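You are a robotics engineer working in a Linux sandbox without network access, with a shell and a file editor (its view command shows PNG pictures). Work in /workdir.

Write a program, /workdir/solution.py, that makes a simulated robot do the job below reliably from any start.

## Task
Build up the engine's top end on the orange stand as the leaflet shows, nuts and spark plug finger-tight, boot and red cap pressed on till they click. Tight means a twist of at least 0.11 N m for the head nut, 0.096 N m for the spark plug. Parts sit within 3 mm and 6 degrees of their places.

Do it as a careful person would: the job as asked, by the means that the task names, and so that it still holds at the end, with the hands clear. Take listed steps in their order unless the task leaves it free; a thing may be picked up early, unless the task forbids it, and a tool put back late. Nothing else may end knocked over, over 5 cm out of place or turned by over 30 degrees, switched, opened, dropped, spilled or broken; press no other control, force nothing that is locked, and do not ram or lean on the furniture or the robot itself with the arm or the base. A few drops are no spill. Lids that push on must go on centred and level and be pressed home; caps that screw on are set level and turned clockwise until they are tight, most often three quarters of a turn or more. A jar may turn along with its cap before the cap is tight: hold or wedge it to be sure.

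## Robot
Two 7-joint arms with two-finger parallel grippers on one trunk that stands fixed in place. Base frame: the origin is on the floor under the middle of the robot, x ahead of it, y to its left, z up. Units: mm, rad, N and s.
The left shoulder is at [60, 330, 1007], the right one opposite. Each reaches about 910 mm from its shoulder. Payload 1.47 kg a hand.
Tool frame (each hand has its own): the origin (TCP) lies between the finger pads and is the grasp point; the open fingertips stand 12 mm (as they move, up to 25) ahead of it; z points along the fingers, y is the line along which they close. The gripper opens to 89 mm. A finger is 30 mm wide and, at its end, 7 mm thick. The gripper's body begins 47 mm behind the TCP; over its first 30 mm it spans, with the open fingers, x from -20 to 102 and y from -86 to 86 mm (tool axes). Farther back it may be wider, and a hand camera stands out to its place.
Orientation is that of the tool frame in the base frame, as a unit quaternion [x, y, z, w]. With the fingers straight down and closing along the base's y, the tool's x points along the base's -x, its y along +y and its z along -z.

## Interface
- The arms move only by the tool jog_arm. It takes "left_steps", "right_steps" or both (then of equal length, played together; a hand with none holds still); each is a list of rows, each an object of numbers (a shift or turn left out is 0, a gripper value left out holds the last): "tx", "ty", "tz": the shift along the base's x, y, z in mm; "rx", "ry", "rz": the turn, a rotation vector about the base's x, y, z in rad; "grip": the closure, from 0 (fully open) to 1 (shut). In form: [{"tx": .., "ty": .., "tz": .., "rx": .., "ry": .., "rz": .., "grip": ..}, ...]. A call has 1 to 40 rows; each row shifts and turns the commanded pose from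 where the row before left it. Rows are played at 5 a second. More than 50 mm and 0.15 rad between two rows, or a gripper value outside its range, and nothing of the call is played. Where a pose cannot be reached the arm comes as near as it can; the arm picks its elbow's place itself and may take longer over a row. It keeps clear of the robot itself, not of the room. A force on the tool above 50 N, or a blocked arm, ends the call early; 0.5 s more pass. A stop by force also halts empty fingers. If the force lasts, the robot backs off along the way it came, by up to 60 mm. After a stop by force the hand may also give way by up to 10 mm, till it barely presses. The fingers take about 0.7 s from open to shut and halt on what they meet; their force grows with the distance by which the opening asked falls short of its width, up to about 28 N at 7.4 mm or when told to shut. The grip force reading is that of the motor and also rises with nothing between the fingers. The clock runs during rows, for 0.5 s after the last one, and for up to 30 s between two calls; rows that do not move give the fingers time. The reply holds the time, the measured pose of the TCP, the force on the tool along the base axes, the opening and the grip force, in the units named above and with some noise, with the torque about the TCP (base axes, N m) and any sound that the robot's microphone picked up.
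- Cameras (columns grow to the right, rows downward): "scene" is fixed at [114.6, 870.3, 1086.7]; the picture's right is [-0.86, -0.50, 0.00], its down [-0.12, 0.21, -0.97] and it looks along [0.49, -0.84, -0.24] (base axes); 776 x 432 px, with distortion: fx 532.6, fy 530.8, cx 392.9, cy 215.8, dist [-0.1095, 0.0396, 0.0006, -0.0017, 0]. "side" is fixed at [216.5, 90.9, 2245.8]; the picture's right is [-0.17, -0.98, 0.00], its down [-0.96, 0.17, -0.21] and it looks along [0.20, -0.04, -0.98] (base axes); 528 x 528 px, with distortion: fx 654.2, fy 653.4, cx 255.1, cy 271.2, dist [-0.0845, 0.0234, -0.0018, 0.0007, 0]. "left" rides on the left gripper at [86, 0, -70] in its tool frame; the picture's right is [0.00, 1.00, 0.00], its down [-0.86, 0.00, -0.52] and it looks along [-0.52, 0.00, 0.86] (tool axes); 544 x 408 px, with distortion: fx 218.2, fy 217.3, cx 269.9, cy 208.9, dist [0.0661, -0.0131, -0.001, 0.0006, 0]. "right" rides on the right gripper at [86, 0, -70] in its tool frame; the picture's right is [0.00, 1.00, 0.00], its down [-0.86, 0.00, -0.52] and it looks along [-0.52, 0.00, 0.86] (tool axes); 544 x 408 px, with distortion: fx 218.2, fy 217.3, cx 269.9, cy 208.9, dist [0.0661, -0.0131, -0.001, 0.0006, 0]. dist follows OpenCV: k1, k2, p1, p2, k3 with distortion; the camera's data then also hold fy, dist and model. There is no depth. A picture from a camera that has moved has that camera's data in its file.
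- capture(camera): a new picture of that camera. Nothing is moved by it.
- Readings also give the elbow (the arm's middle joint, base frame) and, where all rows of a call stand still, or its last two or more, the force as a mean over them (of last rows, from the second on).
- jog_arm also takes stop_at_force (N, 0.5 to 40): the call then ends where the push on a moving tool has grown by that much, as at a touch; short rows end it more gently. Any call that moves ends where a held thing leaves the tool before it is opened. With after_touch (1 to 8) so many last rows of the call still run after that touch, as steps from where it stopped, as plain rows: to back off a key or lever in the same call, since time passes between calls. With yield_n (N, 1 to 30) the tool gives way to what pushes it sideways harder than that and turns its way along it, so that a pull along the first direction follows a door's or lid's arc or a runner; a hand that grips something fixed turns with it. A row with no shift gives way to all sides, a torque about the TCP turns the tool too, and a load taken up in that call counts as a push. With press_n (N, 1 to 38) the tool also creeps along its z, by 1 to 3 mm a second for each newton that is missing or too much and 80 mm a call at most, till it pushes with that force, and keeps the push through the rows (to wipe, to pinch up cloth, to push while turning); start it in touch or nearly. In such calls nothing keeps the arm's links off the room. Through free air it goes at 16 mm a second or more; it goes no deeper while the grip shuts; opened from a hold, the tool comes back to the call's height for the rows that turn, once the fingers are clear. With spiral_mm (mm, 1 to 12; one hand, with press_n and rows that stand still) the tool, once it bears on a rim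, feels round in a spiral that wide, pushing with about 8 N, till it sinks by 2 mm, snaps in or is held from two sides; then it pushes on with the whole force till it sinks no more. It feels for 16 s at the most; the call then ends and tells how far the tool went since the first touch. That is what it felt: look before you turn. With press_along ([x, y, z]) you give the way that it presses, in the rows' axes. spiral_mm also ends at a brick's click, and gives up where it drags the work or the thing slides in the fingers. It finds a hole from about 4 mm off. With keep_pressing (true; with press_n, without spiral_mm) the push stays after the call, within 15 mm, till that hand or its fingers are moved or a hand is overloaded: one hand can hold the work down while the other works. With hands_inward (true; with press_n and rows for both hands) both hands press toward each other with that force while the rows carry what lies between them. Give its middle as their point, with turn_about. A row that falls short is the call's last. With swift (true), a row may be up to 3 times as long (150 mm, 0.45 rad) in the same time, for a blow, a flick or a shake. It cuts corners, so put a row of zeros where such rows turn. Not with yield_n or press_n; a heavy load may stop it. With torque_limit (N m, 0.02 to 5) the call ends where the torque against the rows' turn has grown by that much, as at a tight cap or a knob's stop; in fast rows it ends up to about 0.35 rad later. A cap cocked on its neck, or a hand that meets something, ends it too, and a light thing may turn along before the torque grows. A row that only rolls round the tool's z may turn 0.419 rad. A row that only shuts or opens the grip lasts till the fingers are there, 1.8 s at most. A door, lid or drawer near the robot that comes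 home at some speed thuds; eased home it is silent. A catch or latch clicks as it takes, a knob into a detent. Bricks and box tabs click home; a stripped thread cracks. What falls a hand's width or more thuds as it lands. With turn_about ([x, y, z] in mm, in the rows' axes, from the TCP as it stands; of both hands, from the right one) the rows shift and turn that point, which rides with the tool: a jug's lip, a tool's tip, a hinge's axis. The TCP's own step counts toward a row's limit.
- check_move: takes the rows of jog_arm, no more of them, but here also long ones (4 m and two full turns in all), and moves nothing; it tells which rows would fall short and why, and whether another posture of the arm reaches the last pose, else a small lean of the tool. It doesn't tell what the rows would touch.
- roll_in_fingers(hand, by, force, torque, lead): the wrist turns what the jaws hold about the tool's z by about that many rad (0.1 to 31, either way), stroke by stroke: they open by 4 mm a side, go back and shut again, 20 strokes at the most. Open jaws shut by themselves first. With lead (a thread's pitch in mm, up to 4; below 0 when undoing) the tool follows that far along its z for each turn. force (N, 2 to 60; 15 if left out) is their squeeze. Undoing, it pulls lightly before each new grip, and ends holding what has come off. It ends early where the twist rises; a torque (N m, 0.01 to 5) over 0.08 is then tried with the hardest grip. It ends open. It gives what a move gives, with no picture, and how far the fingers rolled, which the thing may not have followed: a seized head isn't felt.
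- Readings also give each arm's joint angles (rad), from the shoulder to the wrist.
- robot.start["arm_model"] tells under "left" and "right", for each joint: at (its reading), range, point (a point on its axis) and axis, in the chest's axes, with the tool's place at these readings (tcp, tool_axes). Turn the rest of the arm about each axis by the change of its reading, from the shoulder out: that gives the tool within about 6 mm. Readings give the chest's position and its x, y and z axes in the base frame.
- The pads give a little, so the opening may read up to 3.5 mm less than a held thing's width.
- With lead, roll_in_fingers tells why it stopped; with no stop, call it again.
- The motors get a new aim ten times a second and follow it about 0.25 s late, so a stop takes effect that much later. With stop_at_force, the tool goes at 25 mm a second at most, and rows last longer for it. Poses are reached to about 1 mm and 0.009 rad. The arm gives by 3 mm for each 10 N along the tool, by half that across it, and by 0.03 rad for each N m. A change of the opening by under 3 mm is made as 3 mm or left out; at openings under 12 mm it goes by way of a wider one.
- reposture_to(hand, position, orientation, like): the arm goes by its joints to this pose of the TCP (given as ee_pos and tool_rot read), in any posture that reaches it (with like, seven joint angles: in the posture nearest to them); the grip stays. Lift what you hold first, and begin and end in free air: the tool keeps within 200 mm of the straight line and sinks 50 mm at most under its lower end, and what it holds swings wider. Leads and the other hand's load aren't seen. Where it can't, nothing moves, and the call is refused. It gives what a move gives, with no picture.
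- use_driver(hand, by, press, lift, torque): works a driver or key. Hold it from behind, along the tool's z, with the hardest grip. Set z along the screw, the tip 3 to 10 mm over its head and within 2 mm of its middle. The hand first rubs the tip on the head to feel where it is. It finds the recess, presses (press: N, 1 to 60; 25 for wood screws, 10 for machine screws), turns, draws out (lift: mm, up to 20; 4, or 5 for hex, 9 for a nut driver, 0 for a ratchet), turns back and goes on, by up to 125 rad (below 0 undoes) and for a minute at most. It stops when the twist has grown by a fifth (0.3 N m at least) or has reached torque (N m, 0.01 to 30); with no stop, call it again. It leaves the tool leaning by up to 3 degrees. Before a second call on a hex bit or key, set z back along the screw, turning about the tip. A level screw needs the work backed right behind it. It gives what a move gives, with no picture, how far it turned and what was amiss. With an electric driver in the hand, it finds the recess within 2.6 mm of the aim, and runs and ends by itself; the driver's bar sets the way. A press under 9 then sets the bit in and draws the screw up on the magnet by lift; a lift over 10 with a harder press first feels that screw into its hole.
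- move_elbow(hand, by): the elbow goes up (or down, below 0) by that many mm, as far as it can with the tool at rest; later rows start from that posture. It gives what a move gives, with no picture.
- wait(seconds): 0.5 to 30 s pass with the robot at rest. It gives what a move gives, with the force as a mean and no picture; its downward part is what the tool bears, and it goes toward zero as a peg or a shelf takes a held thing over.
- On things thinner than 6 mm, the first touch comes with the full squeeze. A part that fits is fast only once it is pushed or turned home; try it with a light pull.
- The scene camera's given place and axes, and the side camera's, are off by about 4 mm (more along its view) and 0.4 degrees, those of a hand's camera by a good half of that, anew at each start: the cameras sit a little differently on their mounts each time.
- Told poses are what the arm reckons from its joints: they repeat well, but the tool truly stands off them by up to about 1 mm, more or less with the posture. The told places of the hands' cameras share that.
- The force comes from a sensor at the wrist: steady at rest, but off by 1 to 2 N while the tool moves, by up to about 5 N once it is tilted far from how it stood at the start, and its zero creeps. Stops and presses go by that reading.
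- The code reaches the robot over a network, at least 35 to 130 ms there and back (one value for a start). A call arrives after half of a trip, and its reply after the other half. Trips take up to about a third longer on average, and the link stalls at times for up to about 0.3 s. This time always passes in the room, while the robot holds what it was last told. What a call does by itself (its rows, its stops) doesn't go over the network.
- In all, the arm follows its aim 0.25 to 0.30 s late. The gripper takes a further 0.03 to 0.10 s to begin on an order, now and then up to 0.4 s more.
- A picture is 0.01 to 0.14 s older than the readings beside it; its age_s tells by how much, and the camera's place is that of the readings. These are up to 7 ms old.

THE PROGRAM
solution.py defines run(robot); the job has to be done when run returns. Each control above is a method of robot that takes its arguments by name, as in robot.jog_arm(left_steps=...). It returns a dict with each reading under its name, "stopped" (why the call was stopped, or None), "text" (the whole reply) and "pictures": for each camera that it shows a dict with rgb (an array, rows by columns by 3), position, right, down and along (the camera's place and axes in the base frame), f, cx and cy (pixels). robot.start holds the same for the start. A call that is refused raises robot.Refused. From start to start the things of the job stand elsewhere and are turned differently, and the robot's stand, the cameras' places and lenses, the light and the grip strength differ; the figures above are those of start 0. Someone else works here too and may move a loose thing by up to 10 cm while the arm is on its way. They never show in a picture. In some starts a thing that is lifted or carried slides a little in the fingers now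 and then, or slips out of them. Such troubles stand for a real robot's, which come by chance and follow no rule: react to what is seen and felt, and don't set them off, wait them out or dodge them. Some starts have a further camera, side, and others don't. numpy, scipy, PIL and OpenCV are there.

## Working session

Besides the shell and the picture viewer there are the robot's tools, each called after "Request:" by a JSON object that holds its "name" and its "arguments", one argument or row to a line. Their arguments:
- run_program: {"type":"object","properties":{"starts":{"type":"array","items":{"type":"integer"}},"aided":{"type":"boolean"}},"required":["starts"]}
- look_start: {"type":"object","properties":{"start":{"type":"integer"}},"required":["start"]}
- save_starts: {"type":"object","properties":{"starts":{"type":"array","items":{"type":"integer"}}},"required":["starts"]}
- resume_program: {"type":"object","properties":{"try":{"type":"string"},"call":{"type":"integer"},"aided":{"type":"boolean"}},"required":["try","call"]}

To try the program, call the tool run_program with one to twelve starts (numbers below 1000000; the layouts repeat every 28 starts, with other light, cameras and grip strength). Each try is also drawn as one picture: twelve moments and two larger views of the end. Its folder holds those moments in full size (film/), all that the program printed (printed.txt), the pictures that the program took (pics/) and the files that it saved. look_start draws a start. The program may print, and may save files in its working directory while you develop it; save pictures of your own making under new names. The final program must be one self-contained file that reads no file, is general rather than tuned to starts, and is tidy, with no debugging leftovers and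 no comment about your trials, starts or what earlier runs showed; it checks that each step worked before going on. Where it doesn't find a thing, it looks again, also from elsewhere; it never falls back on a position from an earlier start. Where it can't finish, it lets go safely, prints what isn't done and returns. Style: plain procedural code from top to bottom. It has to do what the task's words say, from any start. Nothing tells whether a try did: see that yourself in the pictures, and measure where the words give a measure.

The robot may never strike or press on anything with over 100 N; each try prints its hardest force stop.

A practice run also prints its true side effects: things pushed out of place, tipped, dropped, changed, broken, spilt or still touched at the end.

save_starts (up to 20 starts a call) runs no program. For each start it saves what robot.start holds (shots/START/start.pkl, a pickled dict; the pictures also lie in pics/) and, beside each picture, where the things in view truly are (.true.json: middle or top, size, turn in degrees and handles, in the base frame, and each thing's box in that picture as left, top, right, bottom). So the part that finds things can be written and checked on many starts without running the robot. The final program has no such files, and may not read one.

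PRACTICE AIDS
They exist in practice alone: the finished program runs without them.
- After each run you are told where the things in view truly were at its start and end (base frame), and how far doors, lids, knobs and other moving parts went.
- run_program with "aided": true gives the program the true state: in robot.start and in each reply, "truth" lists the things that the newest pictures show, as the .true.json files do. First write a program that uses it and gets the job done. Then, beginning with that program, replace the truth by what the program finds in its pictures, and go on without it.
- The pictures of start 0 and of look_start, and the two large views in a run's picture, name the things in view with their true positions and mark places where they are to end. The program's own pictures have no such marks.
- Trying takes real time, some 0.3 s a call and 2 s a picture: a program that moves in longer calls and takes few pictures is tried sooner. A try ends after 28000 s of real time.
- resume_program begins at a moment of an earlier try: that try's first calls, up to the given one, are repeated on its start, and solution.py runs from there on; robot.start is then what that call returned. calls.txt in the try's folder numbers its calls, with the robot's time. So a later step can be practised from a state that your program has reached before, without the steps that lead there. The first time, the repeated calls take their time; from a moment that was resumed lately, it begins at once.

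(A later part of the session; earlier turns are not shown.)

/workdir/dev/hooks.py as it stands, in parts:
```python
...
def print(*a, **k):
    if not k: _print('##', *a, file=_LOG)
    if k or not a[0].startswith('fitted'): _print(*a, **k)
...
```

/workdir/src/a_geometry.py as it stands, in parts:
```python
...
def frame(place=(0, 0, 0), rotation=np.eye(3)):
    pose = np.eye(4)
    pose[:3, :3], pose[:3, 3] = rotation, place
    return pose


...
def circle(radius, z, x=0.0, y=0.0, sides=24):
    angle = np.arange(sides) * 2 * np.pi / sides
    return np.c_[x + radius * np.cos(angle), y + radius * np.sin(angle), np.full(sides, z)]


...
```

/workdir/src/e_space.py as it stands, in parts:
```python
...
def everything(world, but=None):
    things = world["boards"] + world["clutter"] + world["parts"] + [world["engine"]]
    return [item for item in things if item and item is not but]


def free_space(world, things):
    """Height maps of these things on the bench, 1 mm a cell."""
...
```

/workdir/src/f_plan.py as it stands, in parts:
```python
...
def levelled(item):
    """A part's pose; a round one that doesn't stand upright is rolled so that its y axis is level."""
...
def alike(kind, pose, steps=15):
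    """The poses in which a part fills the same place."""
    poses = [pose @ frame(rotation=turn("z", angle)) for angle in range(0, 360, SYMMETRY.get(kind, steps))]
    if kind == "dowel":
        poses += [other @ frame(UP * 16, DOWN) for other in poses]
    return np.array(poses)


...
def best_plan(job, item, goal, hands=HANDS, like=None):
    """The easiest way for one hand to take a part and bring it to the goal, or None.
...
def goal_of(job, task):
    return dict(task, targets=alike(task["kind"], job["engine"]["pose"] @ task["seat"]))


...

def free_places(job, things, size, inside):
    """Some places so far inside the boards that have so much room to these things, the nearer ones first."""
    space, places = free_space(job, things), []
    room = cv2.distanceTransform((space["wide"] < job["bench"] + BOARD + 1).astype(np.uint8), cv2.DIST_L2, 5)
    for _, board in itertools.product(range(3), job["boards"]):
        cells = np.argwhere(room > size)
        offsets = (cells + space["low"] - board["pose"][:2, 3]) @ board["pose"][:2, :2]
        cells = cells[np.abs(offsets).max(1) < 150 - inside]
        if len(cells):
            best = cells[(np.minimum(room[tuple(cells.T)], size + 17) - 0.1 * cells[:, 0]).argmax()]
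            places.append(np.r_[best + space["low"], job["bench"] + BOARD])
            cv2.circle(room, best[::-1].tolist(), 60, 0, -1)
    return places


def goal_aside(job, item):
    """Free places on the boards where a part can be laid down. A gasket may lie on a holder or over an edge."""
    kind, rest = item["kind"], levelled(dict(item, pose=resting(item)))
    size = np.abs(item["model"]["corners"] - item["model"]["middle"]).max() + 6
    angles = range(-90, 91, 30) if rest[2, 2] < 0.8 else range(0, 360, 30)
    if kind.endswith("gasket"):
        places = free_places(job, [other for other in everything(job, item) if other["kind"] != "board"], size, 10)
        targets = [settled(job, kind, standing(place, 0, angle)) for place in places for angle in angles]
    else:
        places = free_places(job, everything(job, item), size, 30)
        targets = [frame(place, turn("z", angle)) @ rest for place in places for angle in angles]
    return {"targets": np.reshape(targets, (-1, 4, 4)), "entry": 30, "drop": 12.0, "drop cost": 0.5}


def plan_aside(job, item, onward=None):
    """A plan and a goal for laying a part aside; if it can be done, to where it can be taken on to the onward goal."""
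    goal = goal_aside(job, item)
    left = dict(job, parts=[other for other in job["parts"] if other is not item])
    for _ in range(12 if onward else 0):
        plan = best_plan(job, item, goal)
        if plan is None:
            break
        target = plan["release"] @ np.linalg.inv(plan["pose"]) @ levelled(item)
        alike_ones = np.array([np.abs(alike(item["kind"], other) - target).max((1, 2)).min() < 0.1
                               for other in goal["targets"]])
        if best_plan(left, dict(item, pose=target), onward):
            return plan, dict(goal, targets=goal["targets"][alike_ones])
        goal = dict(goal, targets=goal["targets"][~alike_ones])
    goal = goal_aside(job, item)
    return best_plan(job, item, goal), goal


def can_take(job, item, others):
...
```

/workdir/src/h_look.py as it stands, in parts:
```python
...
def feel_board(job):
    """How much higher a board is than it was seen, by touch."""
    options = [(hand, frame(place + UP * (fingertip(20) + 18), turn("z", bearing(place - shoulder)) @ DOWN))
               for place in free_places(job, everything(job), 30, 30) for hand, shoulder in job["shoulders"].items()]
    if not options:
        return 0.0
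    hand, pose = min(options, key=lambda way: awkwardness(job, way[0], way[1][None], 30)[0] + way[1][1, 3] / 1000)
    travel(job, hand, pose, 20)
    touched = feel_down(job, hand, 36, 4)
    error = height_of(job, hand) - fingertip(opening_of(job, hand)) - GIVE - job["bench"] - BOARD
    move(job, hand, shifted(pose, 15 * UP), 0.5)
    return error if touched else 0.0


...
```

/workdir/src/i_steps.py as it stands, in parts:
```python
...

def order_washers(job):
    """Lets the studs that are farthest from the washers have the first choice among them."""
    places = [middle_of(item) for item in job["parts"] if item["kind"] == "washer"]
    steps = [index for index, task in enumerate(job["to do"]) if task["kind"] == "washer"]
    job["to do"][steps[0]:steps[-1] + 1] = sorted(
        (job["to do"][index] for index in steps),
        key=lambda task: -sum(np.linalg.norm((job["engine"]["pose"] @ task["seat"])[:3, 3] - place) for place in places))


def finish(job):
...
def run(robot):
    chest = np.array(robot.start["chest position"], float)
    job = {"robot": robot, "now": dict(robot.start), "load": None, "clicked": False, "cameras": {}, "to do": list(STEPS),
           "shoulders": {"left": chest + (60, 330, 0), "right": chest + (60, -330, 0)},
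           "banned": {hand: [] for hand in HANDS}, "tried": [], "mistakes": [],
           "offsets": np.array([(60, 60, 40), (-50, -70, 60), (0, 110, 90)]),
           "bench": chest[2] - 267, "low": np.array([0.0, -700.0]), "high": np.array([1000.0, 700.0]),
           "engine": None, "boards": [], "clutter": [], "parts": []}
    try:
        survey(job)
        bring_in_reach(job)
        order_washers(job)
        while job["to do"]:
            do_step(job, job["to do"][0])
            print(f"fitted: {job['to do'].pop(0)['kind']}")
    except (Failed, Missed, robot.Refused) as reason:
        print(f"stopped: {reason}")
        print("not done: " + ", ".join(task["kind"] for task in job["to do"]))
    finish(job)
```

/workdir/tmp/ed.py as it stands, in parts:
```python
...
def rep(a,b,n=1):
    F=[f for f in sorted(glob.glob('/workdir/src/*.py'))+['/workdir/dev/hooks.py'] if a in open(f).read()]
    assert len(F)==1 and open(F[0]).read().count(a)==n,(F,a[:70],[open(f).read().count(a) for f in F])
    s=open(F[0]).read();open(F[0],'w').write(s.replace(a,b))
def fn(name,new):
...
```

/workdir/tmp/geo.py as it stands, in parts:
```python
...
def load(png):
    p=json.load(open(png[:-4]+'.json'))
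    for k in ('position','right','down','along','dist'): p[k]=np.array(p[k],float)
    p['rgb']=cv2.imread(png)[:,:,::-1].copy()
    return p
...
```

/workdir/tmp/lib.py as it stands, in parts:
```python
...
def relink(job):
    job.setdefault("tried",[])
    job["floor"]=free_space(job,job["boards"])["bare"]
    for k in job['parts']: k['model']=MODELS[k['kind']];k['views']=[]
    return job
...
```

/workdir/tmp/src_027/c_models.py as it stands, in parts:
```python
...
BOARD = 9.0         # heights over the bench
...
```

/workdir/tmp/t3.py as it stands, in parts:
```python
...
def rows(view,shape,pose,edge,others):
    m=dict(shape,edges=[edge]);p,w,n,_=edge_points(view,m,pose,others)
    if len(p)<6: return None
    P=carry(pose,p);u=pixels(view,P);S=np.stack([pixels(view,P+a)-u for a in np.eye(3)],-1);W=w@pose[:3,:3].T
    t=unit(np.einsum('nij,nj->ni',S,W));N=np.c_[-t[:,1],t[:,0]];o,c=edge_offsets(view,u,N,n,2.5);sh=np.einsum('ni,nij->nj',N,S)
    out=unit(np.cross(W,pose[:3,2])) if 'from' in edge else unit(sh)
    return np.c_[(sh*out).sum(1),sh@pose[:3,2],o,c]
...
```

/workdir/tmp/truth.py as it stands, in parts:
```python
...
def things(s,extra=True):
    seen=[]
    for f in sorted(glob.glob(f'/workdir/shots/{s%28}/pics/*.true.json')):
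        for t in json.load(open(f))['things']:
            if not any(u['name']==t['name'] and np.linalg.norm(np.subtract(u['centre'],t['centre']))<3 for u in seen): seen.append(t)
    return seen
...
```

```bash
cd /workdir/tmp; cat > wm.py <<'E'
from lib import *
seen=set()
for f in sorted(glob.glob('../runs/0[23]*_start*/step09.pkl'))[::-1]:
    s=int(f.split('start')[1].split('/')[0])
    if s in seen: continue
    seen.add(s)
    job=relink(pickle.load(open(f,'rb')));t=time.time()
    W=[i for i in job['parts'] if i['kind']=='washer'];rows=[]
    for task in job['to do'][:4]:
        ps=[best_plan(job,i,goal_of(job,task)) for i in W]
        rows.append(' '.join('%s%.0f'%(p['hand'][0],p['cost']) if p else '--' for p in ps))
    print(s,s%28,' | '.join(rows),'%.0fs'%(time.time()-t),flush=True)
E
OMP_NUM_THREADS=1 timeout 560 python wm.py
```

```text
147 7 l5 l8 l4 l4 | l5 l8 l4 l4 | l5 l8 l5 l4 | l5 r5 l4 l4 3s
146 6 l4 l4 l4 l4 | l4 l4 l4 l4 | l4 l4 l4 l4 | r4 r4 r4 r4 5s
145 5 r6 r6 r6 l5 | -- -- r9 l5 | r5 r5 r4 r4 | -- -- r8 l5 2s
143 3 l4 r5 r5 l4 | l4 l5 l7 l4 | r4 r4 r4 l4 | l4 r5 r5 l4 3s
142 2 l5 l4 l5 l4 | l5 l4 r5 l4 | l5 l4 r5 l4 | r4 l4 r5 l4 4s
141 1 r4 r4 r4 r4 | r6 r6 r6 l5 | r4 r4 r4 r4 | r5 r5 r5 r5 3s
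140 0 r4 r4 r4 r4 | r4 r4 r4 r4 | r4 r4 r4 r4 | r4 r4 r4 r4 4s
139 27 r4 r4 r4 -- | r6 r6 l5 -- | r4 r4 r4 -- | r5 r5 r5 -- 3s
138 26 -- l4 l5 l5 | -- l4 l5 l5 | -- l4 l5 l5 | r5 l4 l5 l5 3s
137 25 -- r5 r5 l4 | -- r6 l5 l4 | -- r4 r4 r4 | -- r4 r4 l4 3s
136 24 r4 r4 r4 l4 | r4 r4 r4 l4 | r4 r4 l4 r4 | r4 r4 l4 r4 6s
135 23 -- -- l4 l5 | r6 r6 l4 l5 | r6 r6 l4 l5 | r4 r4 l4 r4 3s
134 22 l5 l4 l4 l4 | l5 l4 l4 l4 | l5 l4 l5 l5 | l5 l4 l4 l4 4s
133 21 l4 r5 l5 l4 | l4 r4 r4 l4 | r4 r4 r4 r4 | l4 r4 r4 l4 5s
132 20 l4 l4 l5 l4 | l4 l4 l5 l4 | l4 l4 l5 l4 | l4 l4 l5 l4 4s
131 19 l6 l4 l5 l4 | l6 l4 l5 l4 | l6 l4 l5 l5 | r5 l4 l5 l4 3s
130 18 l5 r6 l4 r5 | r4 r4 r4 r5 | r5 r5 l4 r4 | r4 r4 r4 r4 3s
129 17 l4 r5 r5 r5 | l4 r6 r6 l5 | r4 r4 r4 r4 | l4 r4 r4 r5 3s
128 16 l4 l4 l4 l4 | l4 l4 l4 l4 | l4 l4 l4 l4 | r4 r4 l4 r4 5s
127 15 l4 r4 l4 r4 | l4 r4 l4 r4 | l4 r4 l4 r4 | l4 r4 l4 r4 5s
125 13 r5 l4 l4 r5 | r4 l4 l4 r4 | r4 r4 l4 r4 | r4 r4 l4 r4 5s
124 12 l5 l4 r6 l4 | r4 r4 r4 l4 | r5 l4 r5 l4 | r4 r4 r4 l4 4s
122 10 l6 l4 -- l5 | r5 l4 r5 r5 | l6 l4 r6 l5 | l6 l4 -- l5 3s
121 9 l4 l4 l4 l4 | l4 l4 l4 l4 | l4 l4 l4 l4 | l4 l4 l4 l4 5s
120 8 l4 l4 l4 l4 | l4 l4 l4 l4 | l4 l4 l4 l4 | l4 l4 l4 l4 5s
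119 7 l4 l5 l4 r5 | l4 l5 l4 l7 | l4 l5 l4 l7 | l4 l5 l4 l7 3s
118 6 r4 r4 r4 r4 | l4 l4 l4 l4 | l4 l4 l4 l4 | l4 l4 l4 l4 6s
116 4 r4 r4 r4 r4 | r4 l4 l4 l4 | r4 r4 r4 r4 | l4 l4 l4 l4 6s
115 3 r5 l4 r5 l4 | l5 l4 r5 l4 | r4 r4 r4 l4 | l5 l4 l7 l4 3s
114 2 l4 l4 l4 r4 | l4 l4 l4 l5 | l4 l4 l4 l5 | l4 l4 l4 l5 4s
113 1 r4 r4 r4 r4 | r6 r6 r6 l5 | r5 r5 r5 r5 | r4 r4 r4 r4 3s
112 0 r4 r4 r4 r4 | r4 r5 r4 r4 | r4 r4 r4 r4 | r4 r4 r4 r4 4s
82 26 -- l5 l5 l4 | -- l5 l5 l4 | -- l5 l5 l4 | r5 l5 l5 l4 2s
67 11 l4 l4 r4 r4 | l4 l4 -- l6 | l5 l4 r5 r5 | l4 l4 r5 r5 3s
61 5 -- -- -- l5 | r4 r4 r4 r4 | r5 r5 r5 l5 | r6 r6 r9 l5 2s
59 3 r5 l4 r5 l4 | r5 l4 r5 l4 | r4 r4 r4 l4 | l5 l4 l8 l4 3s
57 1 r4 r4 r4 r4 | r6 r6 r6 l5 | r5 r5 r5 r5 | r4 r4 r4 r4 3s
55 27 l5 -- r6 | r4 r4 r4 | r4 r4 r4 | r5 r5 r5 2s
53 25 r2 r2 r2 l2 | l2 r5 l3 l2 | l2 r2 r2 l2 | l2 r3 r3 l2 3s
50 22 l2 l3 l2 l2 | l2 l3 l2 l2 | l3 l3 l3 l3 | l2 l3 l2 l2 3s
38 10 -- -- l3 l2 | r3 r3 r3 l2 | r4 -- l3 l2 | -- -- l3 l2 2s
33 5 r7 -- -- l3 | r2 r2 r2 r2 | r3 r4 r4 l3 | r7 -- -- l3 2s
31 3 r3 r3 l2 l2 | r3 r3 l2 l2 | r2 r2 r2 l2 | l3 l6 l2 l2 3s
```

```bash
cd /workdir/tmp; cat ed.py; cat > e29.py <<'E'
from ed import *
fn('order_washers','''def order_washers(job):
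    """Puts those studs first that the washers are the hardest to bring to, for they are to have the first choice."""
    def ease(task):
        plans = [best_plan(job, item, goal_of(job, task)) for item in job["parts"] if item["kind"] == "washer"]
        return sum(20 - plan["cost"] for plan in plans if plan)

    count = sum(task["kind"] == "washer" for task in job["to do"])
    job["to do"][:count] = sorted(job["to do"][:count], key=ease)
''')
rep('''        order_washers(job)
        while job["to do"]:
''','''        while job["to do"]:
            if job["to do"][0]["kind"] == "washer":
                order_washers(job)
''')
fn('free_places','''def free_places(job, things, size, inside):
    """Some places so far inside the boards that have so much room to these things.

    The first ones lie near the robot, the last ones near both its hands.
    """
    space, places = free_space(job, things), []
    room = cv2.distanceTransform((space["wide"] < job["bench"] + BOARD + 1).astype(np.uint8), cv2.DIST_L2, 5)
    free = room > size
    for shared, board in itertools.product((0, 0, 0, 1), job["boards"]):
        cells = np.argwhere(free if shared else room > size)
        offsets = (cells + space["low"] - board["pose"][:2, 3]) @ board["pose"][:2, :2]
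        cells = cells[np.abs(offsets).max(1) < 150 - inside]
        if len(cells):
            far = np.abs(cells + space["low"]) @ [0.1, 0.1 * shared]
            best = cells[(np.minimum(room[tuple(cells.T)], size + 17) * (1 - shared) - far).argmax()]
            places.append(np.r_[best + space["low"], job["bench"] + BOARD])
            cv2.circle(room, best[::-1].tolist(), 60, 0, -1)
    return places
''')
E
python e29.py; cat > t145.py <<'E'
from lib import *
job=relink(pickle.load(open('../runs/038_start145/step12.pkl','rb')))
task=job['to do'][0]
print(free_places(job,everything(job),14.5,30))
it=[i for i in job['parts'] if i['kind']=='washer'][0]
plan,goal=plan_aside(job,it,goal_of(job,task));print(plan['hand'],plan['release'][:3,3],len(goal['targets']))
for p in free_places(job,everything(job,it),14.5,30):
    j=dict(job,parts=[o for o in job['parts'] if o is not it]);q=best_plan(j,dict(it,pose=frame(p)),goal_of(job,task));print(p,q and (q['hand'],q['cost']))
E
OMP_NUM_THREADS=1 python t145.py
```

```text
import glob
def rep(a,b,n=1):
    F=[f for f in sorted(glob.glob('/workdir/src/*.py'))+['/workdir/dev/hooks.py'] if a in open(f).read()]
    assert len(F)==1 and open(F[0]).read().count(a)==n,(F,a[:70],[open(f).read().count(a) for f in F])
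    s=open(F[0]).read();open(F[0],'w').write(s.replace(a,b))
def fn(name,new):
    "replace a whole top-level function"
    import re
    for f in sorted(glob.glob('/workdir/src/*.py')):
        s=open(f).read();m=re.search(r'^def %s\(.*?(?=\n\n\n\S|\n\n# ---|\n*\Z)'%name,s,re.S|re.M)
        if m:
            open(f,'w').write(s[:m.start()]+new.strip('\n')+s[m.end():] if new.strip() else s[:m.start()]+s[m.end():].lstrip('\n'));return
    raise KeyError(name)
[array([619.  , 411.  , 748.76]), array([ 621.  , -296.  ,  748.76]), array([620.  , 325.  , 748.76]), array([ 670.  , -172.  ,  748.76]), array([649.  , 463.  , 748.76]), array([ 669.  , -111.  ,  748.76]), array([642.  , 224.  , 748.76]), array([620.  , -62.  , 748.76])]
right [621.96 -60.04 771.24] 12
[619.   411.   748.76] ('left', np.float64(7.388542998964125))
[ 621.   -296.    748.76] None
[620.   325.   748.76] ('left', np.float64(7.388542998964125))
[ 670.   -172.    748.76] None
[649.   463.   748.76] ('left', np.float64(7.388542998964125))
[ 670.   -111.    748.76] None
[642.   224.   748.76] ('left', np.float64(7.737676020486523))
[620.   -62.   748.76] ('left', np.float64(7.388542998964125))
```

```bash
cd /workdir/tmp; cat > e30.py <<'E'
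from ed import *
fn('free_places','''def free_places(job, things, size, inside, inward=0.0):
    """Some places so far inside the boards that have so much room to these things, the nearer ones first.

    With inward, places near the robot's middle line count for more.
    """
    space, places = free_space(job, things), []
    room = cv2.distanceTransform((space["wide"] < job["bench"] + BOARD + 1).astype(np.uint8), cv2.DIST_L2, 5)
    for _, board in itertools.product(range(3), job["boards"]):
        cells = np.argwhere(room > size)
        offsets = (cells + space["low"] - board["pose"][:2, 3]) @ board["pose"][:2, :2]
        cells = cells[np.abs(offsets).max(1) < 150 - inside]
        if len(cells):
            far = np.abs(cells + space["low"]) @ [0.1 + inward, inward]
            best = cells[(np.minimum(room[tuple(cells.T)], size + 17) - far).argmax()]
            places.append(np.r_[best + space["low"], job["bench"] + BOARD])
            cv2.circle(room, best[::-1].tolist(), 60, 0, -1)
    return places
''')
rep('def goal_aside(job, item):','def goal_aside(job, item, inward=0.0):')
rep('''        places = free_places(job, [other for other in everything(job, item) if other["kind"] != "board"], size, 10)
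''','''        others = [other for other in everything(job, item) if other["kind"] != "board"]
        places = free_places(job, others, size, 10, inward)
''')
rep('''free_places(job, everything(job, item), size, 30)''','''free_places(job, everything(job, item), size, 30, inward)''')
fn('plan_aside','''def plan_aside(job, item, onward=None):
    """A plan and a goal for laying a part aside; if it can be, where either hand can take it on to the onward goal."""
    left = dict(job, parts=[other for other in job["parts"] if other is not item])
    for inward in (0.0, 0.4) if onward else ():
        goal = goal_aside(job, item, inward)
        for _ in range(12):
            plan = best_plan(job, item, goal)
            if plan is None:
                break
            target = plan["release"] @ np.linalg.inv(plan["pose"]) @ levelled(item)
            same = np.array([np.abs(alike(item["kind"], other) - target).max((1, 2)).min() < 0.1
                             for other in goal["targets"]])
            if best_plan(left, dict(item, pose=target), onward):
                return plan, dict(goal, targets=goal["targets"][same])
            goal = dict(goal, targets=goal["targets"][~same])
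    goal = goal_aside(job, item)
    return best_plan(job, item, goal), goal
''')
E
python e30.py; OMP_NUM_THREADS=1 python t145.py; cat mkres.py; cat ../dev/resume.py | cut -c1-200 | tail -30; cat v.py; W=170 ./lg 038_start144 "STEP 7 " | head -60
```

```text
[array([619.  , 411.  , 748.76]), array([ 621.  , -296.  ,  748.76]), array([620.  , 325.  , 748.76]), array([ 670.  , -172.  ,  748.76]), array([649.  , 463.  , 748.76]), array([ 669.  , -111.  ,  748.76])]
right [621.96 -60.04 771.24] 12
[619.   411.   748.76] ('left', np.float64(7.388542998964125))
[ 621.   -296.    748.76] None
[620.   325.   748.76] ('left', np.float64(7.388542998964125))
[ 670.   -172.    748.76] None
[649.   463.   748.76] ('left', np.float64(7.388542998964125))
[ 670.   -111.    748.76] None
"""mkres RUN PKL 'python body' [RUN PKL body ...] -> dev/resume.py (states embedded); prints the call to resume from"""
import sys,pickle,base64,zlib
A=sys.argv[1:];out='\n_RES = {}\n'
for run,pk,body in zip(A[::3],A[1::3],A[2::3]):
    d=pickle.load(open('/workdir/runs/%s/%s.pkl'%(run,pk),'rb'));job=d.get('job',d);t=job['now']['time']
    C=[l.split() for l in open('/workdir/runs/%s/calls.txt'%run)];c=[l for l in C if float(l[1])<=t+0.01 and l[3]!='check_move'][-1]
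    out+='_RES[%r] = (%r, %r)\n'%(float(c[1]),base64.b64encode(zlib.compress(pickle.dumps(job))).decode(),body);print(run,'call',c,t)
open('/workdir/dev/resume.py','w').write(out+'''
def run(robot):
    import base64, zlib
    state, body = _RES[min(_RES, key=lambda t: abs(t - robot.start['time']))]
    job = _pk.loads(zlib.decompress(base64.b64decode(state)))
    job.setdefault('tried', []); job['robot'] = robot; job['now'].update(robot.start)
    for k in job['parts']: k['model'] = MODELS[k['kind']]; k['views'] = []
    for b in job['boards']: b['pose'] = standing(b['pose'][:3, 3], job['bench'], bearing(b['pose'][:3, 0]))
    task = job['to do'][0]
    try: exec(body, globals(), dict(job=job, task=task))
    except (Failed, Missed) as e: print('ended: %s' % e)
''')

_RES = {}
_RES[393.0] = ('eJzsnQl8FEX694dTPFYjHoBn1FUiZgWEcMgxRQKEKxCOQYJXZkggYEgiBMWTUURBo+IaV5B1F+/bP6uusuo6rasr3tH1AK+NJ6AiIB548vZ011M99at6kkDYlX0/M59dm3y7+umnnnr6qbs73vq6fqEWoeTvgtqsmlYVlWfXJv+x2+zqyqqq0pLa
_RES[1121.3] = ('eJzsfQl4VEXWdrMKiIqgILhFRwER2XcSbiUBg0KQxUbbEaSbNAQNCZIg7kYRBY3bGBVEZnDcxnF0+JBxRbpwQxQVFRdcwQVFlEVwQ8G/um+dul2nziGBMJ9+/5N+Zmz6rXNPvXXqvVXn1q17U17/tiPq1QklP5dVtq+oV1wyvTL5j/1Ky0qmTIk
_RES[645.7] = ('eJzsnQl4VcX5/y+ruEe0invEClGjBCXscCcBDFsgEC6boLmXBAKGJCaguF9BFDQoalCQaqF1bdXSait/a83RX60bVdwqqG3jCigKFBW0Lv9zz5l3zp3vzJsEEis+z71P6yGfM2fOO++8553lvDMn3nbZ0a1ahRK/K2ozatqUV1xcm/jHftVzKior

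def run(robot):
    import base64, zlib
    state, body = _RES[min(_RES, key=lambda t: abs(t - robot.start['time']))]
    job = _pk.loads(zlib.decompress(base64.b64decode(state)))
    job.setdefault('tried', []); job['robot'] = robot; job['now'].update(robot.start)
    for k in job['parts']: k['model'] = MODELS[k['kind']]; k['views'] = []
    for b in job['boards']: b['pose'] = standing(b['pose'][:3, 3], job['bench'], bearing(b['pose'][:3, 0]))
    task = job['to do'][0]
    try: exec(body, globals(), dict(job=job, task=task))
    except (Failed, Missed) as e: print('ended: %s' % e)
from lib import *
# v.py RUN [half=30] looks... : close-ups (raw / overlay) of what each look was for
def focus(d):
    job=d['job'];why=d['why'][-1];hand=d['shot']['hand'];tool=d['shot']['own'][0]['pose']
    if why=='look_again': it=d['item'];return dict(it,model=MODELS[it['kind']]),[]
    if job['load']: return dict(job['load'],pose=tool@job['load']['pose']),[]
    t=job['to do'][0];return thing(t['kind'],job['engine']['pose']@t['seat']),[job['engine']]
if __name__=='__main__':
    run='/workdir/runs/'+sys.argv[1];A=[];B=[];half=30
    for a in sys.argv[2:]:
        if a[0]=='h': half=int(a[1:]);continue
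        if '_' in a: run='/workdir/runs/'+a;continue
        d=loadlook(run+'/look%03d.pkl'%int(a));v=lookview(d);it,oth=focus(d)
        b=closeup(v,it,half,240,oth);r=int(half*218/np.linalg.norm(middle_of(it)-v['eye'][:3,3]))
        A.append(cv2.resize(draw(v,[],240/(2*r+1),(pixels(v,middle_of(it)[None])[0],r)),(240,240)));cv2.putText(A[-1],a,(3,14),0,.5,(0,255,255));B.append(b)
    n=min(len(A),6);ims=[]
    for i in range(0,len(A),n):
        pad=[A[0]*0]*(n-len(A[i:i+n]));ims+=A[i:i+n]+pad+B[i:i+n]+pad
    sheet(ims,n)
 STEP 7 head gasket t 308.2 real 647
#44 again head gasket 0.58 [653.6 -190.7 750.3] az65.2 tilt13.5 d [-0.8 -0.1 0.6]
#45 again head gasket 0.51 [653.9 -191. 751.] az65.0 tilt13.6 d [0.3 -0.3 0.8]
 .322 r j7 [627.9 -176.7 767.9] ln13 tw-40 F [-0.5, -0.3, 0.5] Mz 0.02 op 88.7 @7: FORCE
 .330 r j20 [570.1 58.5 945.4] ln1 tw44 F [-0.2, 0.6, -0.4] Mz 0.02 op 80.4 @17: the held thing left the tool
## the head gasket slipped out of the fingers over its place
 engine 0.52 0.49 [562.7 111.8 739.8] az-179.5 tilt0.0 raw [562.6 111.8 740.1] az-179.5 tilt0.0
#46 seen head gasket ['0.51/1.00', '0.52/0.49'] None
 engine 0.52 0.48 [562.7 112.2 739.8] az-179.5 tilt0.0 raw [562.6 112.3 740.3] az-179.5 tilt0.1
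#47 seen head gasket ['0.40/0.87', '0.24/0.90'] [0.3 0. -1.2] az0.0 tilt0.7
 engine 0.53 0.48 [562.7 112.3 739.8] az-179.5 tilt0.0 raw [562.6 112.3 740.3] az-179.5 tilt0.1
#48 seen head gasket ['0.43/0.86', '0.21/0.89'] [0.5 -0.2 -1.6] az0.1 tilt0.4
## fitted: head gasket
 STEP 8 head t 335.4 real 701
#49 again head 0.69 [592.8 -72.8 761.5] az89.5 tilt0.1 d [1.4 -1.6 0.5]
#50 again head 0.57 [593. -73. 761.7] az89.4 tilt0.1 d [0.2 -0.2 0.3]
#51 load 0.60/0.60/0.60 d [0.2 0.1 0.8] a0.5 [562.3 112. 926.8]
 engine 0.45 0.09 [563.6 110.6 739.8] az-179.7 tilt0.0 raw [563.6 110.6 739.9] az-179.7 tilt0.0
 lower to 910.6 drop 0.0
 .364 l j10 [564. 110.9 917.7] ln0 tw-66 F [-0.8, 0.2, -1.8] Mz -0.01 op 78.8 @10: FORCE
 .365 l j3 [564. 110.9 917.6] ln1 tw-66 F [-0.2, -0.1, -2.1] Mz -0.01 op 78.8 @2: FORCE
 .366 l j3 [564. 110.9 917.5] ln1 tw-66 F [-0.4, 0.1, -1.9] Mz 0.0 op 78.8 @3: FORCE
 .380 l j3 [562. 113.7 913.9] ln2 tw-66 F [-0.3, -0.1, -0.3] Mz 0.1 op 78.8 went [-2.0, 2.7, -3.2] | @3: SANK
 .381 l j2 [562. 113.7 914.] ln2 tw-66 F [-0.3, 0.2, -1.3] Mz 0.02 op 78.8 @2: FORCE
 .387 l j3 [561.5 113.3 914.] ln3 tw-66 F [1.5, -0.4, -1.7] Mz 0.04 op 78.8 went [-0.6, -0.2, 0.1] | @3: SANK
 lowered True
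 engine 0.36 0.35 [562.5 111.2 739.8] az-178.8 tilt0.0 raw [562.6 111.3 740.4] az-178.8 tilt0.0
#52 seen head ['0.60/0.95', '0.60/0.95'] [-0.1 0.9 4.] az-0.4 tilt3.4
 engine 0.38 0.35 [562. 111.6 739.8] az-179.3 tilt0.0 raw [562. 111.6 740.8] az-179.3 tilt0.0
#53 seen head ['0.56/0.95', '0.41/0.95'] [-0.5 0.8 3.5] az-0.3 tilt3.5
 engine 0.29 0.33 [562. 111.6 739.8] az-179.3 tilt0.0 raw [560.4 110.8 740.2] az-179.0 tilt0.1
#54 seen head ['0.60/0.95', '0.37/0.95'] [-0.5 0.8 3.7] az-0.3 tilt3.8
## the head isn't seen in its place; trying again
#55 again head 0.62 [561.6 111.9 895.3] az-179.2 tilt5.6 d [-0.2 0.4 0.3]
#56 again head 0.60 [561.8 111.5 895.1] az-179.2 tilt5.9 d [0.2 -0.4 -0.2]
#57 load 0.59/0.59/0.59 d [0. -0.1 -0.1] a0.3 [562. 110.7 928.]
 engine 0.52 0.09 [562.9 110.6 739.8] az-179.1 tilt0.0 raw [562.9 110.6 739.9] az-179.1 tilt0.0
 lower to 909.5 drop 0.0
 .421 l j10 [562.5 110.4 916.7] ln0 tw-65 F [-0.8, 0.6, -1.6] Mz 0.0 op 78.8 @9: FORCE
 .422 l j3 [562.4 110.3 916.6] ln0 tw-65 F [-0.7, 0.6, -0.9] Mz 0.01 op 78.8 @3: FORCE
 .423 l j3 [562.4 110.3 916.6] ln0 tw-65 F [-0.6, 0.4, -1.3] Mz 0.01 op 78.8 @2: FORCE
 .440 l j3 [561.1 111.7 914.1] ln2 tw-66 F [-6.7, -5.7, 6.6] Mz -0.27 op 78.5 went [-1.5, 1.0, -2.0]
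 .441 l j2 [560.9 111.7 914.1] ln2 tw-66 F [-0.8, -0.2, -1.1] Mz 0.01 op 78.5 @2: FORCE
 .458 l j3 [559.6 111.1 913.8] ln3 tw-66 F [5.9, -2.7, -2.6] Mz -0.51 op 78.8 went [-1.4, -0.5, -0.1]
 lowered False
#58 load 0.60/0.60/0.59 d [0.3 0.3 0.1] a1.4 [562.3 110.6 928.]
 engine 0.25 0.10 [562.9 110.6 739.8] az-179.1 tilt0.0 raw [562. 109.9 739.8] az-178.4 tilt0.0
 lower to 909.6 drop 0.0
 .465 l j10 [563.6 110.4 938.4] ln2 tw-65 F [0.0, -0.2, -1.7] Mz -0.01 op 78.5 @4: FORCE
 .466 l j8 [563.5 110.8 938.4] ln2 tw-65 F [0.1, -0.2, -1.8] Mz -0.03 op 78.5 @2: FORCE
 .467 l j8 [563.7 110.8 938.4] ln2 tw-65 F [-0.1, 0.3, -1.7] Mz -0.01 op 78.5 @3: FORCE
 .473 l j3 [560.9 110.9 915.3] ln1 tw-67 F [-0.8, 0.3, -1.1] Mz 0.0 op 78.5 went [-2.6, 0.5, -23.0] | @3: SANK
 .474 l j3 [561. 111. 915.2] ln1 tw-67 F [-0.3, 0.5, -1.5] Mz 0.01 op 78.5 @3: FORCE
 .488 l j3 [559.3 111.2 913.5] ln4 tw-66 F [0.1, 0.4, -1.5] Mz -0.07 op 78.5 went [-1.5, 0.1, -1.6] | @3: SANK
 .489 l j2 [559.3 111.2 913.5] ln4 tw-66 F [0.2, 0.2, -2.1] Mz -0.05 op 78.5 @2: FORCE
 .506 l j3 [559.7 111.5 914.1] ln4 tw-68 F [1.2, -0.6, 4.0] Mz 0.64 op 78.8 went [0.2, 0.6, 0.7]
 lowered False
#59 load 0.59/0.59/0.57 d [0.2 -0.2 -0.1] a1.7 [563.9 111.1 927.2]
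 engine 0.28 0.10 [562.9 110.6 739.8] az-179.1 tilt0.0 raw [562.2 109.7 739.8] az-178.7 tilt0.0
#61 load 0.60/0.60/0.60 d [-0.3 0.2 0.4] a0.1 [562.3 110.9 927.8]
```

```bash
cd /workdir/src; cat b_vision.py; sed -n 1,114p a_geometry.py | grep -n "^def \|^[A-Z]* = " 
```

```text
# ---------------------------------------------------------------- pictures

WOOD, BENCH = np.array([0.16, 0.25]), np.array([-0.23, -0.14])  # log(R/G), log(G/B) against grey


def ramp(values, low, high):
    return np.clip((values - low) / (high - low), 0, 1)


def log_colours(rgb):
    """Log brightness, log(R/G) and log(G/B) of each pixel."""
    logs = np.log(cv2.GaussianBlur(rgb.astype(np.float32), (0, 0), 0.6) + 8)
    return np.dstack([logs.mean(2), logs[..., 0] - logs[..., 1], logs[..., 1] - logs[..., 2]])


def colour_cast(rgb):
    """A camera's brightness and cast, from the bench top in one of its pictures."""
    colours = log_colours(rgb)[:240].reshape(-1, 3)
    bench = colours[colours[:, 1] + colours[:, 2] < np.percentile(colours[:, 1] + colours[:, 2], 5) + 0.12]
    return np.median(bench, axis=0) - np.r_[-0.18, BENCH]


def shades(rgb, cast):
    """Maps of how much each pixel looks like each kind of surface, in hundredths."""
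    light, red, yellow = np.moveaxis(log_colours(rgb) - cast, 2, 0)
    blurred = cv2.GaussianBlur(rgb.astype(np.float32), (0, 0), 0.6)
    burnt = blurred[..., 0] > 245  # overexposed wood is redder than it reads
    red[burnt] = np.maximum(red, np.minimum(yellow / WOOD[1], 1) * WOOD[0])[burnt]
    maps = {
        "warm": ramp(red, 0.2, 0.5),
        "red": np.minimum(ramp(red - yellow, 0.3, 0.6), ramp(-yellow, -0.3, -0.15)),
        "copper": np.minimum(ramp(red, 0.22, 0.42), ramp(yellow, 0.15, 0.3)),
        "green": np.minimum(ramp(-red, 0, 0.5), ramp(yellow, -0.05, 0.25)),
        "brass": np.minimum(ramp(yellow, 0.3, 0.62), ramp(yellow - red, 0.15, 0.4)),
        "grey": 1 - ramp(np.abs(red + yellow), 0.05, 0.35),
        "black": 1 - ramp(np.exp(light), 0.25, 0.7),
        "yellow": 1.5 * ramp(yellow, -0.3, 0.7),
        "log light": light + 1.5,
        "light": ramp(np.exp(light), 0.2, 1.2),
        "wood": 1 - ramp(np.hypot(red - WOOD[0], yellow - WOOD[1]), 0.08, 0.2),
        "any": blurred / 100,
    }
    maps["bright grey"] = np.minimum(maps["grey"], 1 - maps["black"])
    maps["white"] = np.minimum(maps["grey"], ramp(light, -0.3, 0.1))
    return {name: np.clip(100 * values + 0.5, 0, 255).astype(np.uint8) for name, values in maps.items()}


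def told_eye(picture):
    axes = np.array([picture["right"], picture["down"], picture["along"]], float).T
    return frame(picture["position"], Rotation.from_matrix(axes).as_matrix())


def make_view(picture, eye, cast, own=()):
    """A picture with its camera's pose and the robot's own parts that stand in it."""
    return {"eye": eye, "focal": np.array([picture["f"], picture["fy"]]),
            "centre": np.array([picture["cx"], picture["cy"]]), "dist": picture["dist"],
            "size": picture["rgb"].shape[1::-1], "shades": shades(picture["rgb"], cast),
            "gain": 150 / np.exp(cast[0]), "own": list(own)}


def pixels(view, points):
    local = (points - view["eye"][:3, 3]) @ view["eye"][:3, :3]
    x, y = np.moveaxis(local[..., :2] / np.maximum(local[..., 2:], 1), -1, 0)
    k1, k2, p1, p2, k3 = view["dist"]
    r2 = np.minimum(x * x + y * y, 3)
    gain = 1 + r2 * (k1 + r2 * (k2 + r2 * k3))
    bent = np.stack([x * gain + 2 * p1 * x * y + p2 * (r2 + 2 * x * x),
                     y * gain + 2 * p2 * x * y + p1 * (r2 + 2 * y * y)], axis=-1)
    return bent * view["focal"] + view["centre"]


def in_picture(view, spots, margin=3):
    width, height = view["size"]
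    return ((spots > margin) & (spots < [width - margin, height - 30 - margin])).all(-1)


def sample(hundredths, spots):
    x, y = np.moveaxis(np.clip(spots, -9, 4000).astype(np.float32), -1, 0)
    return cv2.remap(hundredths, x, y, cv2.INTER_LINEAR, borderMode=cv2.BORDER_REPLICATE) / np.float32(100)


def hidden(view, points, things):
    """Which points lie behind a solid of these things, as the camera sees them."""
    eye = view["eye"][:3, 3]
    rays = points - eye
    rays = rays - 3 * unit(rays)
    behind = np.zeros(len(points), bool)
    for thing in things:
        pose = thing["pose"]
        start, ways = (eye - pose[:3, 3]) @ pose[:3, :3], rays @ pose[:3, :3]
        for body in thing["model"]["solids"]:
            gaps = body["planes"][:, :3] @ start + body["planes"][:, 3]
            rates = ways @ body["planes"][:, :3].T + 1e-9
            reach = -gaps / rates
            enters = np.where(rates < 0, reach, 0).max(1)
            behind |= np.maximum(enters, 0) < np.where(rates > 0, reach, 1).min(1, initial=1)
    return behind


def edge_points(view, model, pose, others):
    """Points on the model's edges that the view shows, with their direction and shade."""
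    eye = carry(np.linalg.inv(pose), view["eye"][:3, 3])
    points, ways, names = [], [], []
    for edge in model["edges"]:
        if "body" in edge:
            corners = edge["body"]["corners"]
            spots = pixels(view, carry(pose, corners)).astype(np.float32)
            start = corners[cv2.convexHull(spots, clockwise=True, returnPoints=False).ravel()]
            end = np.roll(start, -1, axis=0)
        else:
            start, end = edge["from"], edge["to"]
            wall_shows = (np.cross(end - start, UP) * (eye - start)).sum(1) > 0
            drop = np.outer(wall_shows, UP) * edge["depth"]
            start, end = start - drop, end - drop
        lengths = np.linalg.norm(pixels(view, carry(pose, end)) - pixels(view, carry(pose, start)), axis=1)
        lengths = np.minimum(lengths, 600) + 1e-6
        count = int(np.clip(lengths.sum() / 2.5, 8, 70))
        along = (np.arange(count) + 0.5) / count * lengths.sum()
        index = np.searchsorted(np.cumsum(lengths), along)
        share = 1 - (np.cumsum(lengths)[index] - along) / lengths[index]
        points.append(start[index] + share[:, None] * (end - start)[index])
        ways.append(unit(end - start)[index])
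        names += [edge["shade"]] * count
    points, ways, names = np.vstack(points), np.vstack(ways), np.array(names)
    placed = carry(pose, points)
    shown = in_picture(view, pixels(view, placed))
    blockers = [{"model": model, "pose": pose}] + view["own"] + list(others)
    shown[shown] = ~hidden(view, placed[shown], blockers)
    return points[shown], ways[shown], names[shown], len(points)


def edge_offsets(view, spots, normals, names, span):
    """How far outward from each spot the picture's edge lies (px), and how clear it is."""
    steps = np.arange(-span - 1.5, span + 1.6, 0.5)
    lines = spots[:, None] + steps[:, None] * normals[:, None]
    falls = np.zeros((len(spots), len(steps) - 4))
    colours = view["gain"] * sample(view["shades"]["any"], lines)
    contrast = np.abs(colours[:, :-4] - colours[:, 4:]).max(2)
    for name in set(names):
        chosen = names == name
        falls[chosen] = contrast[chosen] * (1.0 if name == "any" else 0.5 if name in ("warm", "yellow") else 0.0)
        if name != "any":
            values = sample(view["shades"][name], lines[chosen])
            falls[chosen] += values[:, :-4] - values[:, 4:]
    steps, rows = steps[2:-2], np.arange(len(spots))
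    best = 1 + (falls * np.exp(-0.5 * (steps / span) ** 2))[:, 1:-1].argmax(1)
    before, at, after = (falls[rows, best + i] for i in (-1, 0, 1))
    between = np.clip((before - after) / np.minimum(2 * (before - 2 * at + after), -1e-6), -1, 1)
    return steps[best] + 0.5 * between, ramp(at, 0.03, 0.25)


def likeness(model, pose, views, others, shifts=np.zeros((1, 3))):
    """How well the model's marked surfaces have their shades, from 0 to 1, for each shift of its pose."""
    values = [np.full((len(shifts), 3), 0.7 if model["marks"] else 1.0)]
    for mark, view in itertools.product(model["marks"], views):
        points, normals = carry(pose, mark["points"]), mark["normals"] @ pose[:3, :3].T
        shown = (normals * unit(view["eye"][:3, 3] - points)).sum(1) > 0.25
        shown &= in_picture(view, pixels(view, points)) & (normals[:, 2] > 0.7 if mark["upper"] else True)
        points = points[shown]
        points = points[~hidden(view, points, [{"model": model, "pose": pose}] + view["own"] + list(others))]
        if len(points):
            values.append(sample(view["shades"][mark["shade"]], pixels(view, points + shifts[:, None])))
    return np.hstack(values).mean(1)


def fit(model, guess, views, spread, others=(), spans=(6, 4, 3, 2, 2)):
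    """Moves a model from the guessed pose onto its edges in the views.

    spread says how far off the guess may be: mm along and degrees about the base's axes.
    Returns the pose, the share of its edges that was found, and the share that was in sight.
    """
    firmness = 1 / np.r_[spread[:3], np.radians(spread[3:]), 0.4] ** 2
    middle = carry(guess, model["middle"])
    change, pose, score, in_sight = np.zeros(7), guess, 0.0, 0.0
    for round_, span in enumerate(spans):
        if round_ % 2 == 0:
            edges = [edge_points(view, model, pose, others) for view in views]
            in_sight = max(len(points) / total for points, _, _, total in edges)
        matrix, pull, found = np.diag(firmness), -firmness * change, []
        for view, (points, ways, names, _) in zip(views, edges):
            if len(points) < 6:
                continue
            placed = carry(pose, points)
            spots = pixels(view, placed)
            slopes = np.stack([pixels(view, placed + axis) - spots for axis in np.eye(3)], axis=-1)
            tangents = unit(np.einsum("nij,nj->ni", slopes, ways @ pose[:3, :3].T))
            normals = np.c_[-tangents[:, 1], tangents[:, 0]]
            offsets, clear = edge_offsets(view, spots, normals, names, span)
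            offsets -= change[6]
            shift = np.einsum("ni,nij->nj", normals, slopes)
            rows = np.c_[shift, np.cross(placed - middle - change[:3], shift), np.ones(len(spots))]
            weights = clear / (1 + (offsets / (0.35 * span)) ** 2) ** 2 * 4 / span
            matrix += rows.T @ (rows * weights[:, None])
            pull += rows.T @ (offsets * weights)
            found.append(clear * np.exp(-0.5 * (offsets / 0.8) ** 2))
        if not found:
            return guess, 0.0, 0.0
        change += np.linalg.solve(matrix, pull)
        rotation = Rotation.from_rotvec(change[3:6]).as_matrix() @ guess[:3, :3]
        pose = frame(middle + change[:3] - rotation @ model["middle"], rotation)
        score = float(np.concatenate(found).mean())
    return pose, score * (0.3 + 0.7 * likeness(model, pose, views, others)[0]), in_sight


def true_mount(pictures, told, opening):
    """Where a hand camera truly sits in its tool's frame, from the open fingers in its pictures."""
    lines = np.array([[(14.9, -53.0, -8), (14.9, -53.0, -24)], [(14.9, -52.1, 9), (14.9, -52.1, -2)],
                      [(14.9, -48, 10.7), (14.9, -50.5, 10.7)], [(-10, -44.4, 10.6), (10, -44.4, 10.6)],
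                      [(-14.4, -44.4, -21), (-14.4, -44.4, 7)]]) + [0, 44.4 - opening / 2, 0]
    lines = np.vstack([lines, lines[:, ::-1] * [1, -1, 1]])
    fingers = {"solids": [], "marks": [], "middle": told[:3, 3],
               "edges": [{"from": line[:1], "to": line[1:], "shade": "finger", "depth": 0} for line in lines]}
    blurred = np.mean([picture["rgb"] for picture in pictures], axis=0)
    view = make_view(dict(pictures[0], rgb=blurred), told, np.array([5.0, 0, 0]))
    view["shades"]["finger"] = 255 - view["shades"]["any"].mean(2)
    pose, score, _ = fit(fingers, np.eye(4), [view], [3, 3, 3, 0.06, 0.06, 0.1], spans=(14, 10, 6, 3, 2, 2))
    return np.linalg.inv(pose) @ told if score > 0.5 else told

19:HANDS = ("left", "right")
20:UP = np.array([0.0, 0.0, 1.0])
21:LEVEL = np.array([1.0, 1.0, 0.0])
22:DOWN = np.diag([1.0, -1.0, -1.0])  # the tool with its fingers down and its camera toward +x
23:OPEN = 89.0
24:GIVE = 0.5  # how far the hand draws back after a touch
37:def unit(vector):
41:def turn(axis, degrees):
45:def frame(place=(0, 0, 0), rotation=np.eye(3)):
51:def shifted(pose, by):
55:def apart(rotations, other):
60:def carry(pose, points):
65:def bearing(vector):
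69:def wrapped(degrees):
73:def heading(degrees):
77:def circle(radius, z, x=0.0, y=0.0, sides=24):
82:def oblong(x0, x1, y0, y1, z, corner=0.0):
91:def solid(*outlines):
97:def post(radius, z0, z1, x=0.0, y=0.0, sides=24):
101:def block(x0, x1, y0, y1, z0, z1, corner=0.0):
105:def rim(points, shade, depth=0.0, hole=False):
111:def outline(body, shade):
```

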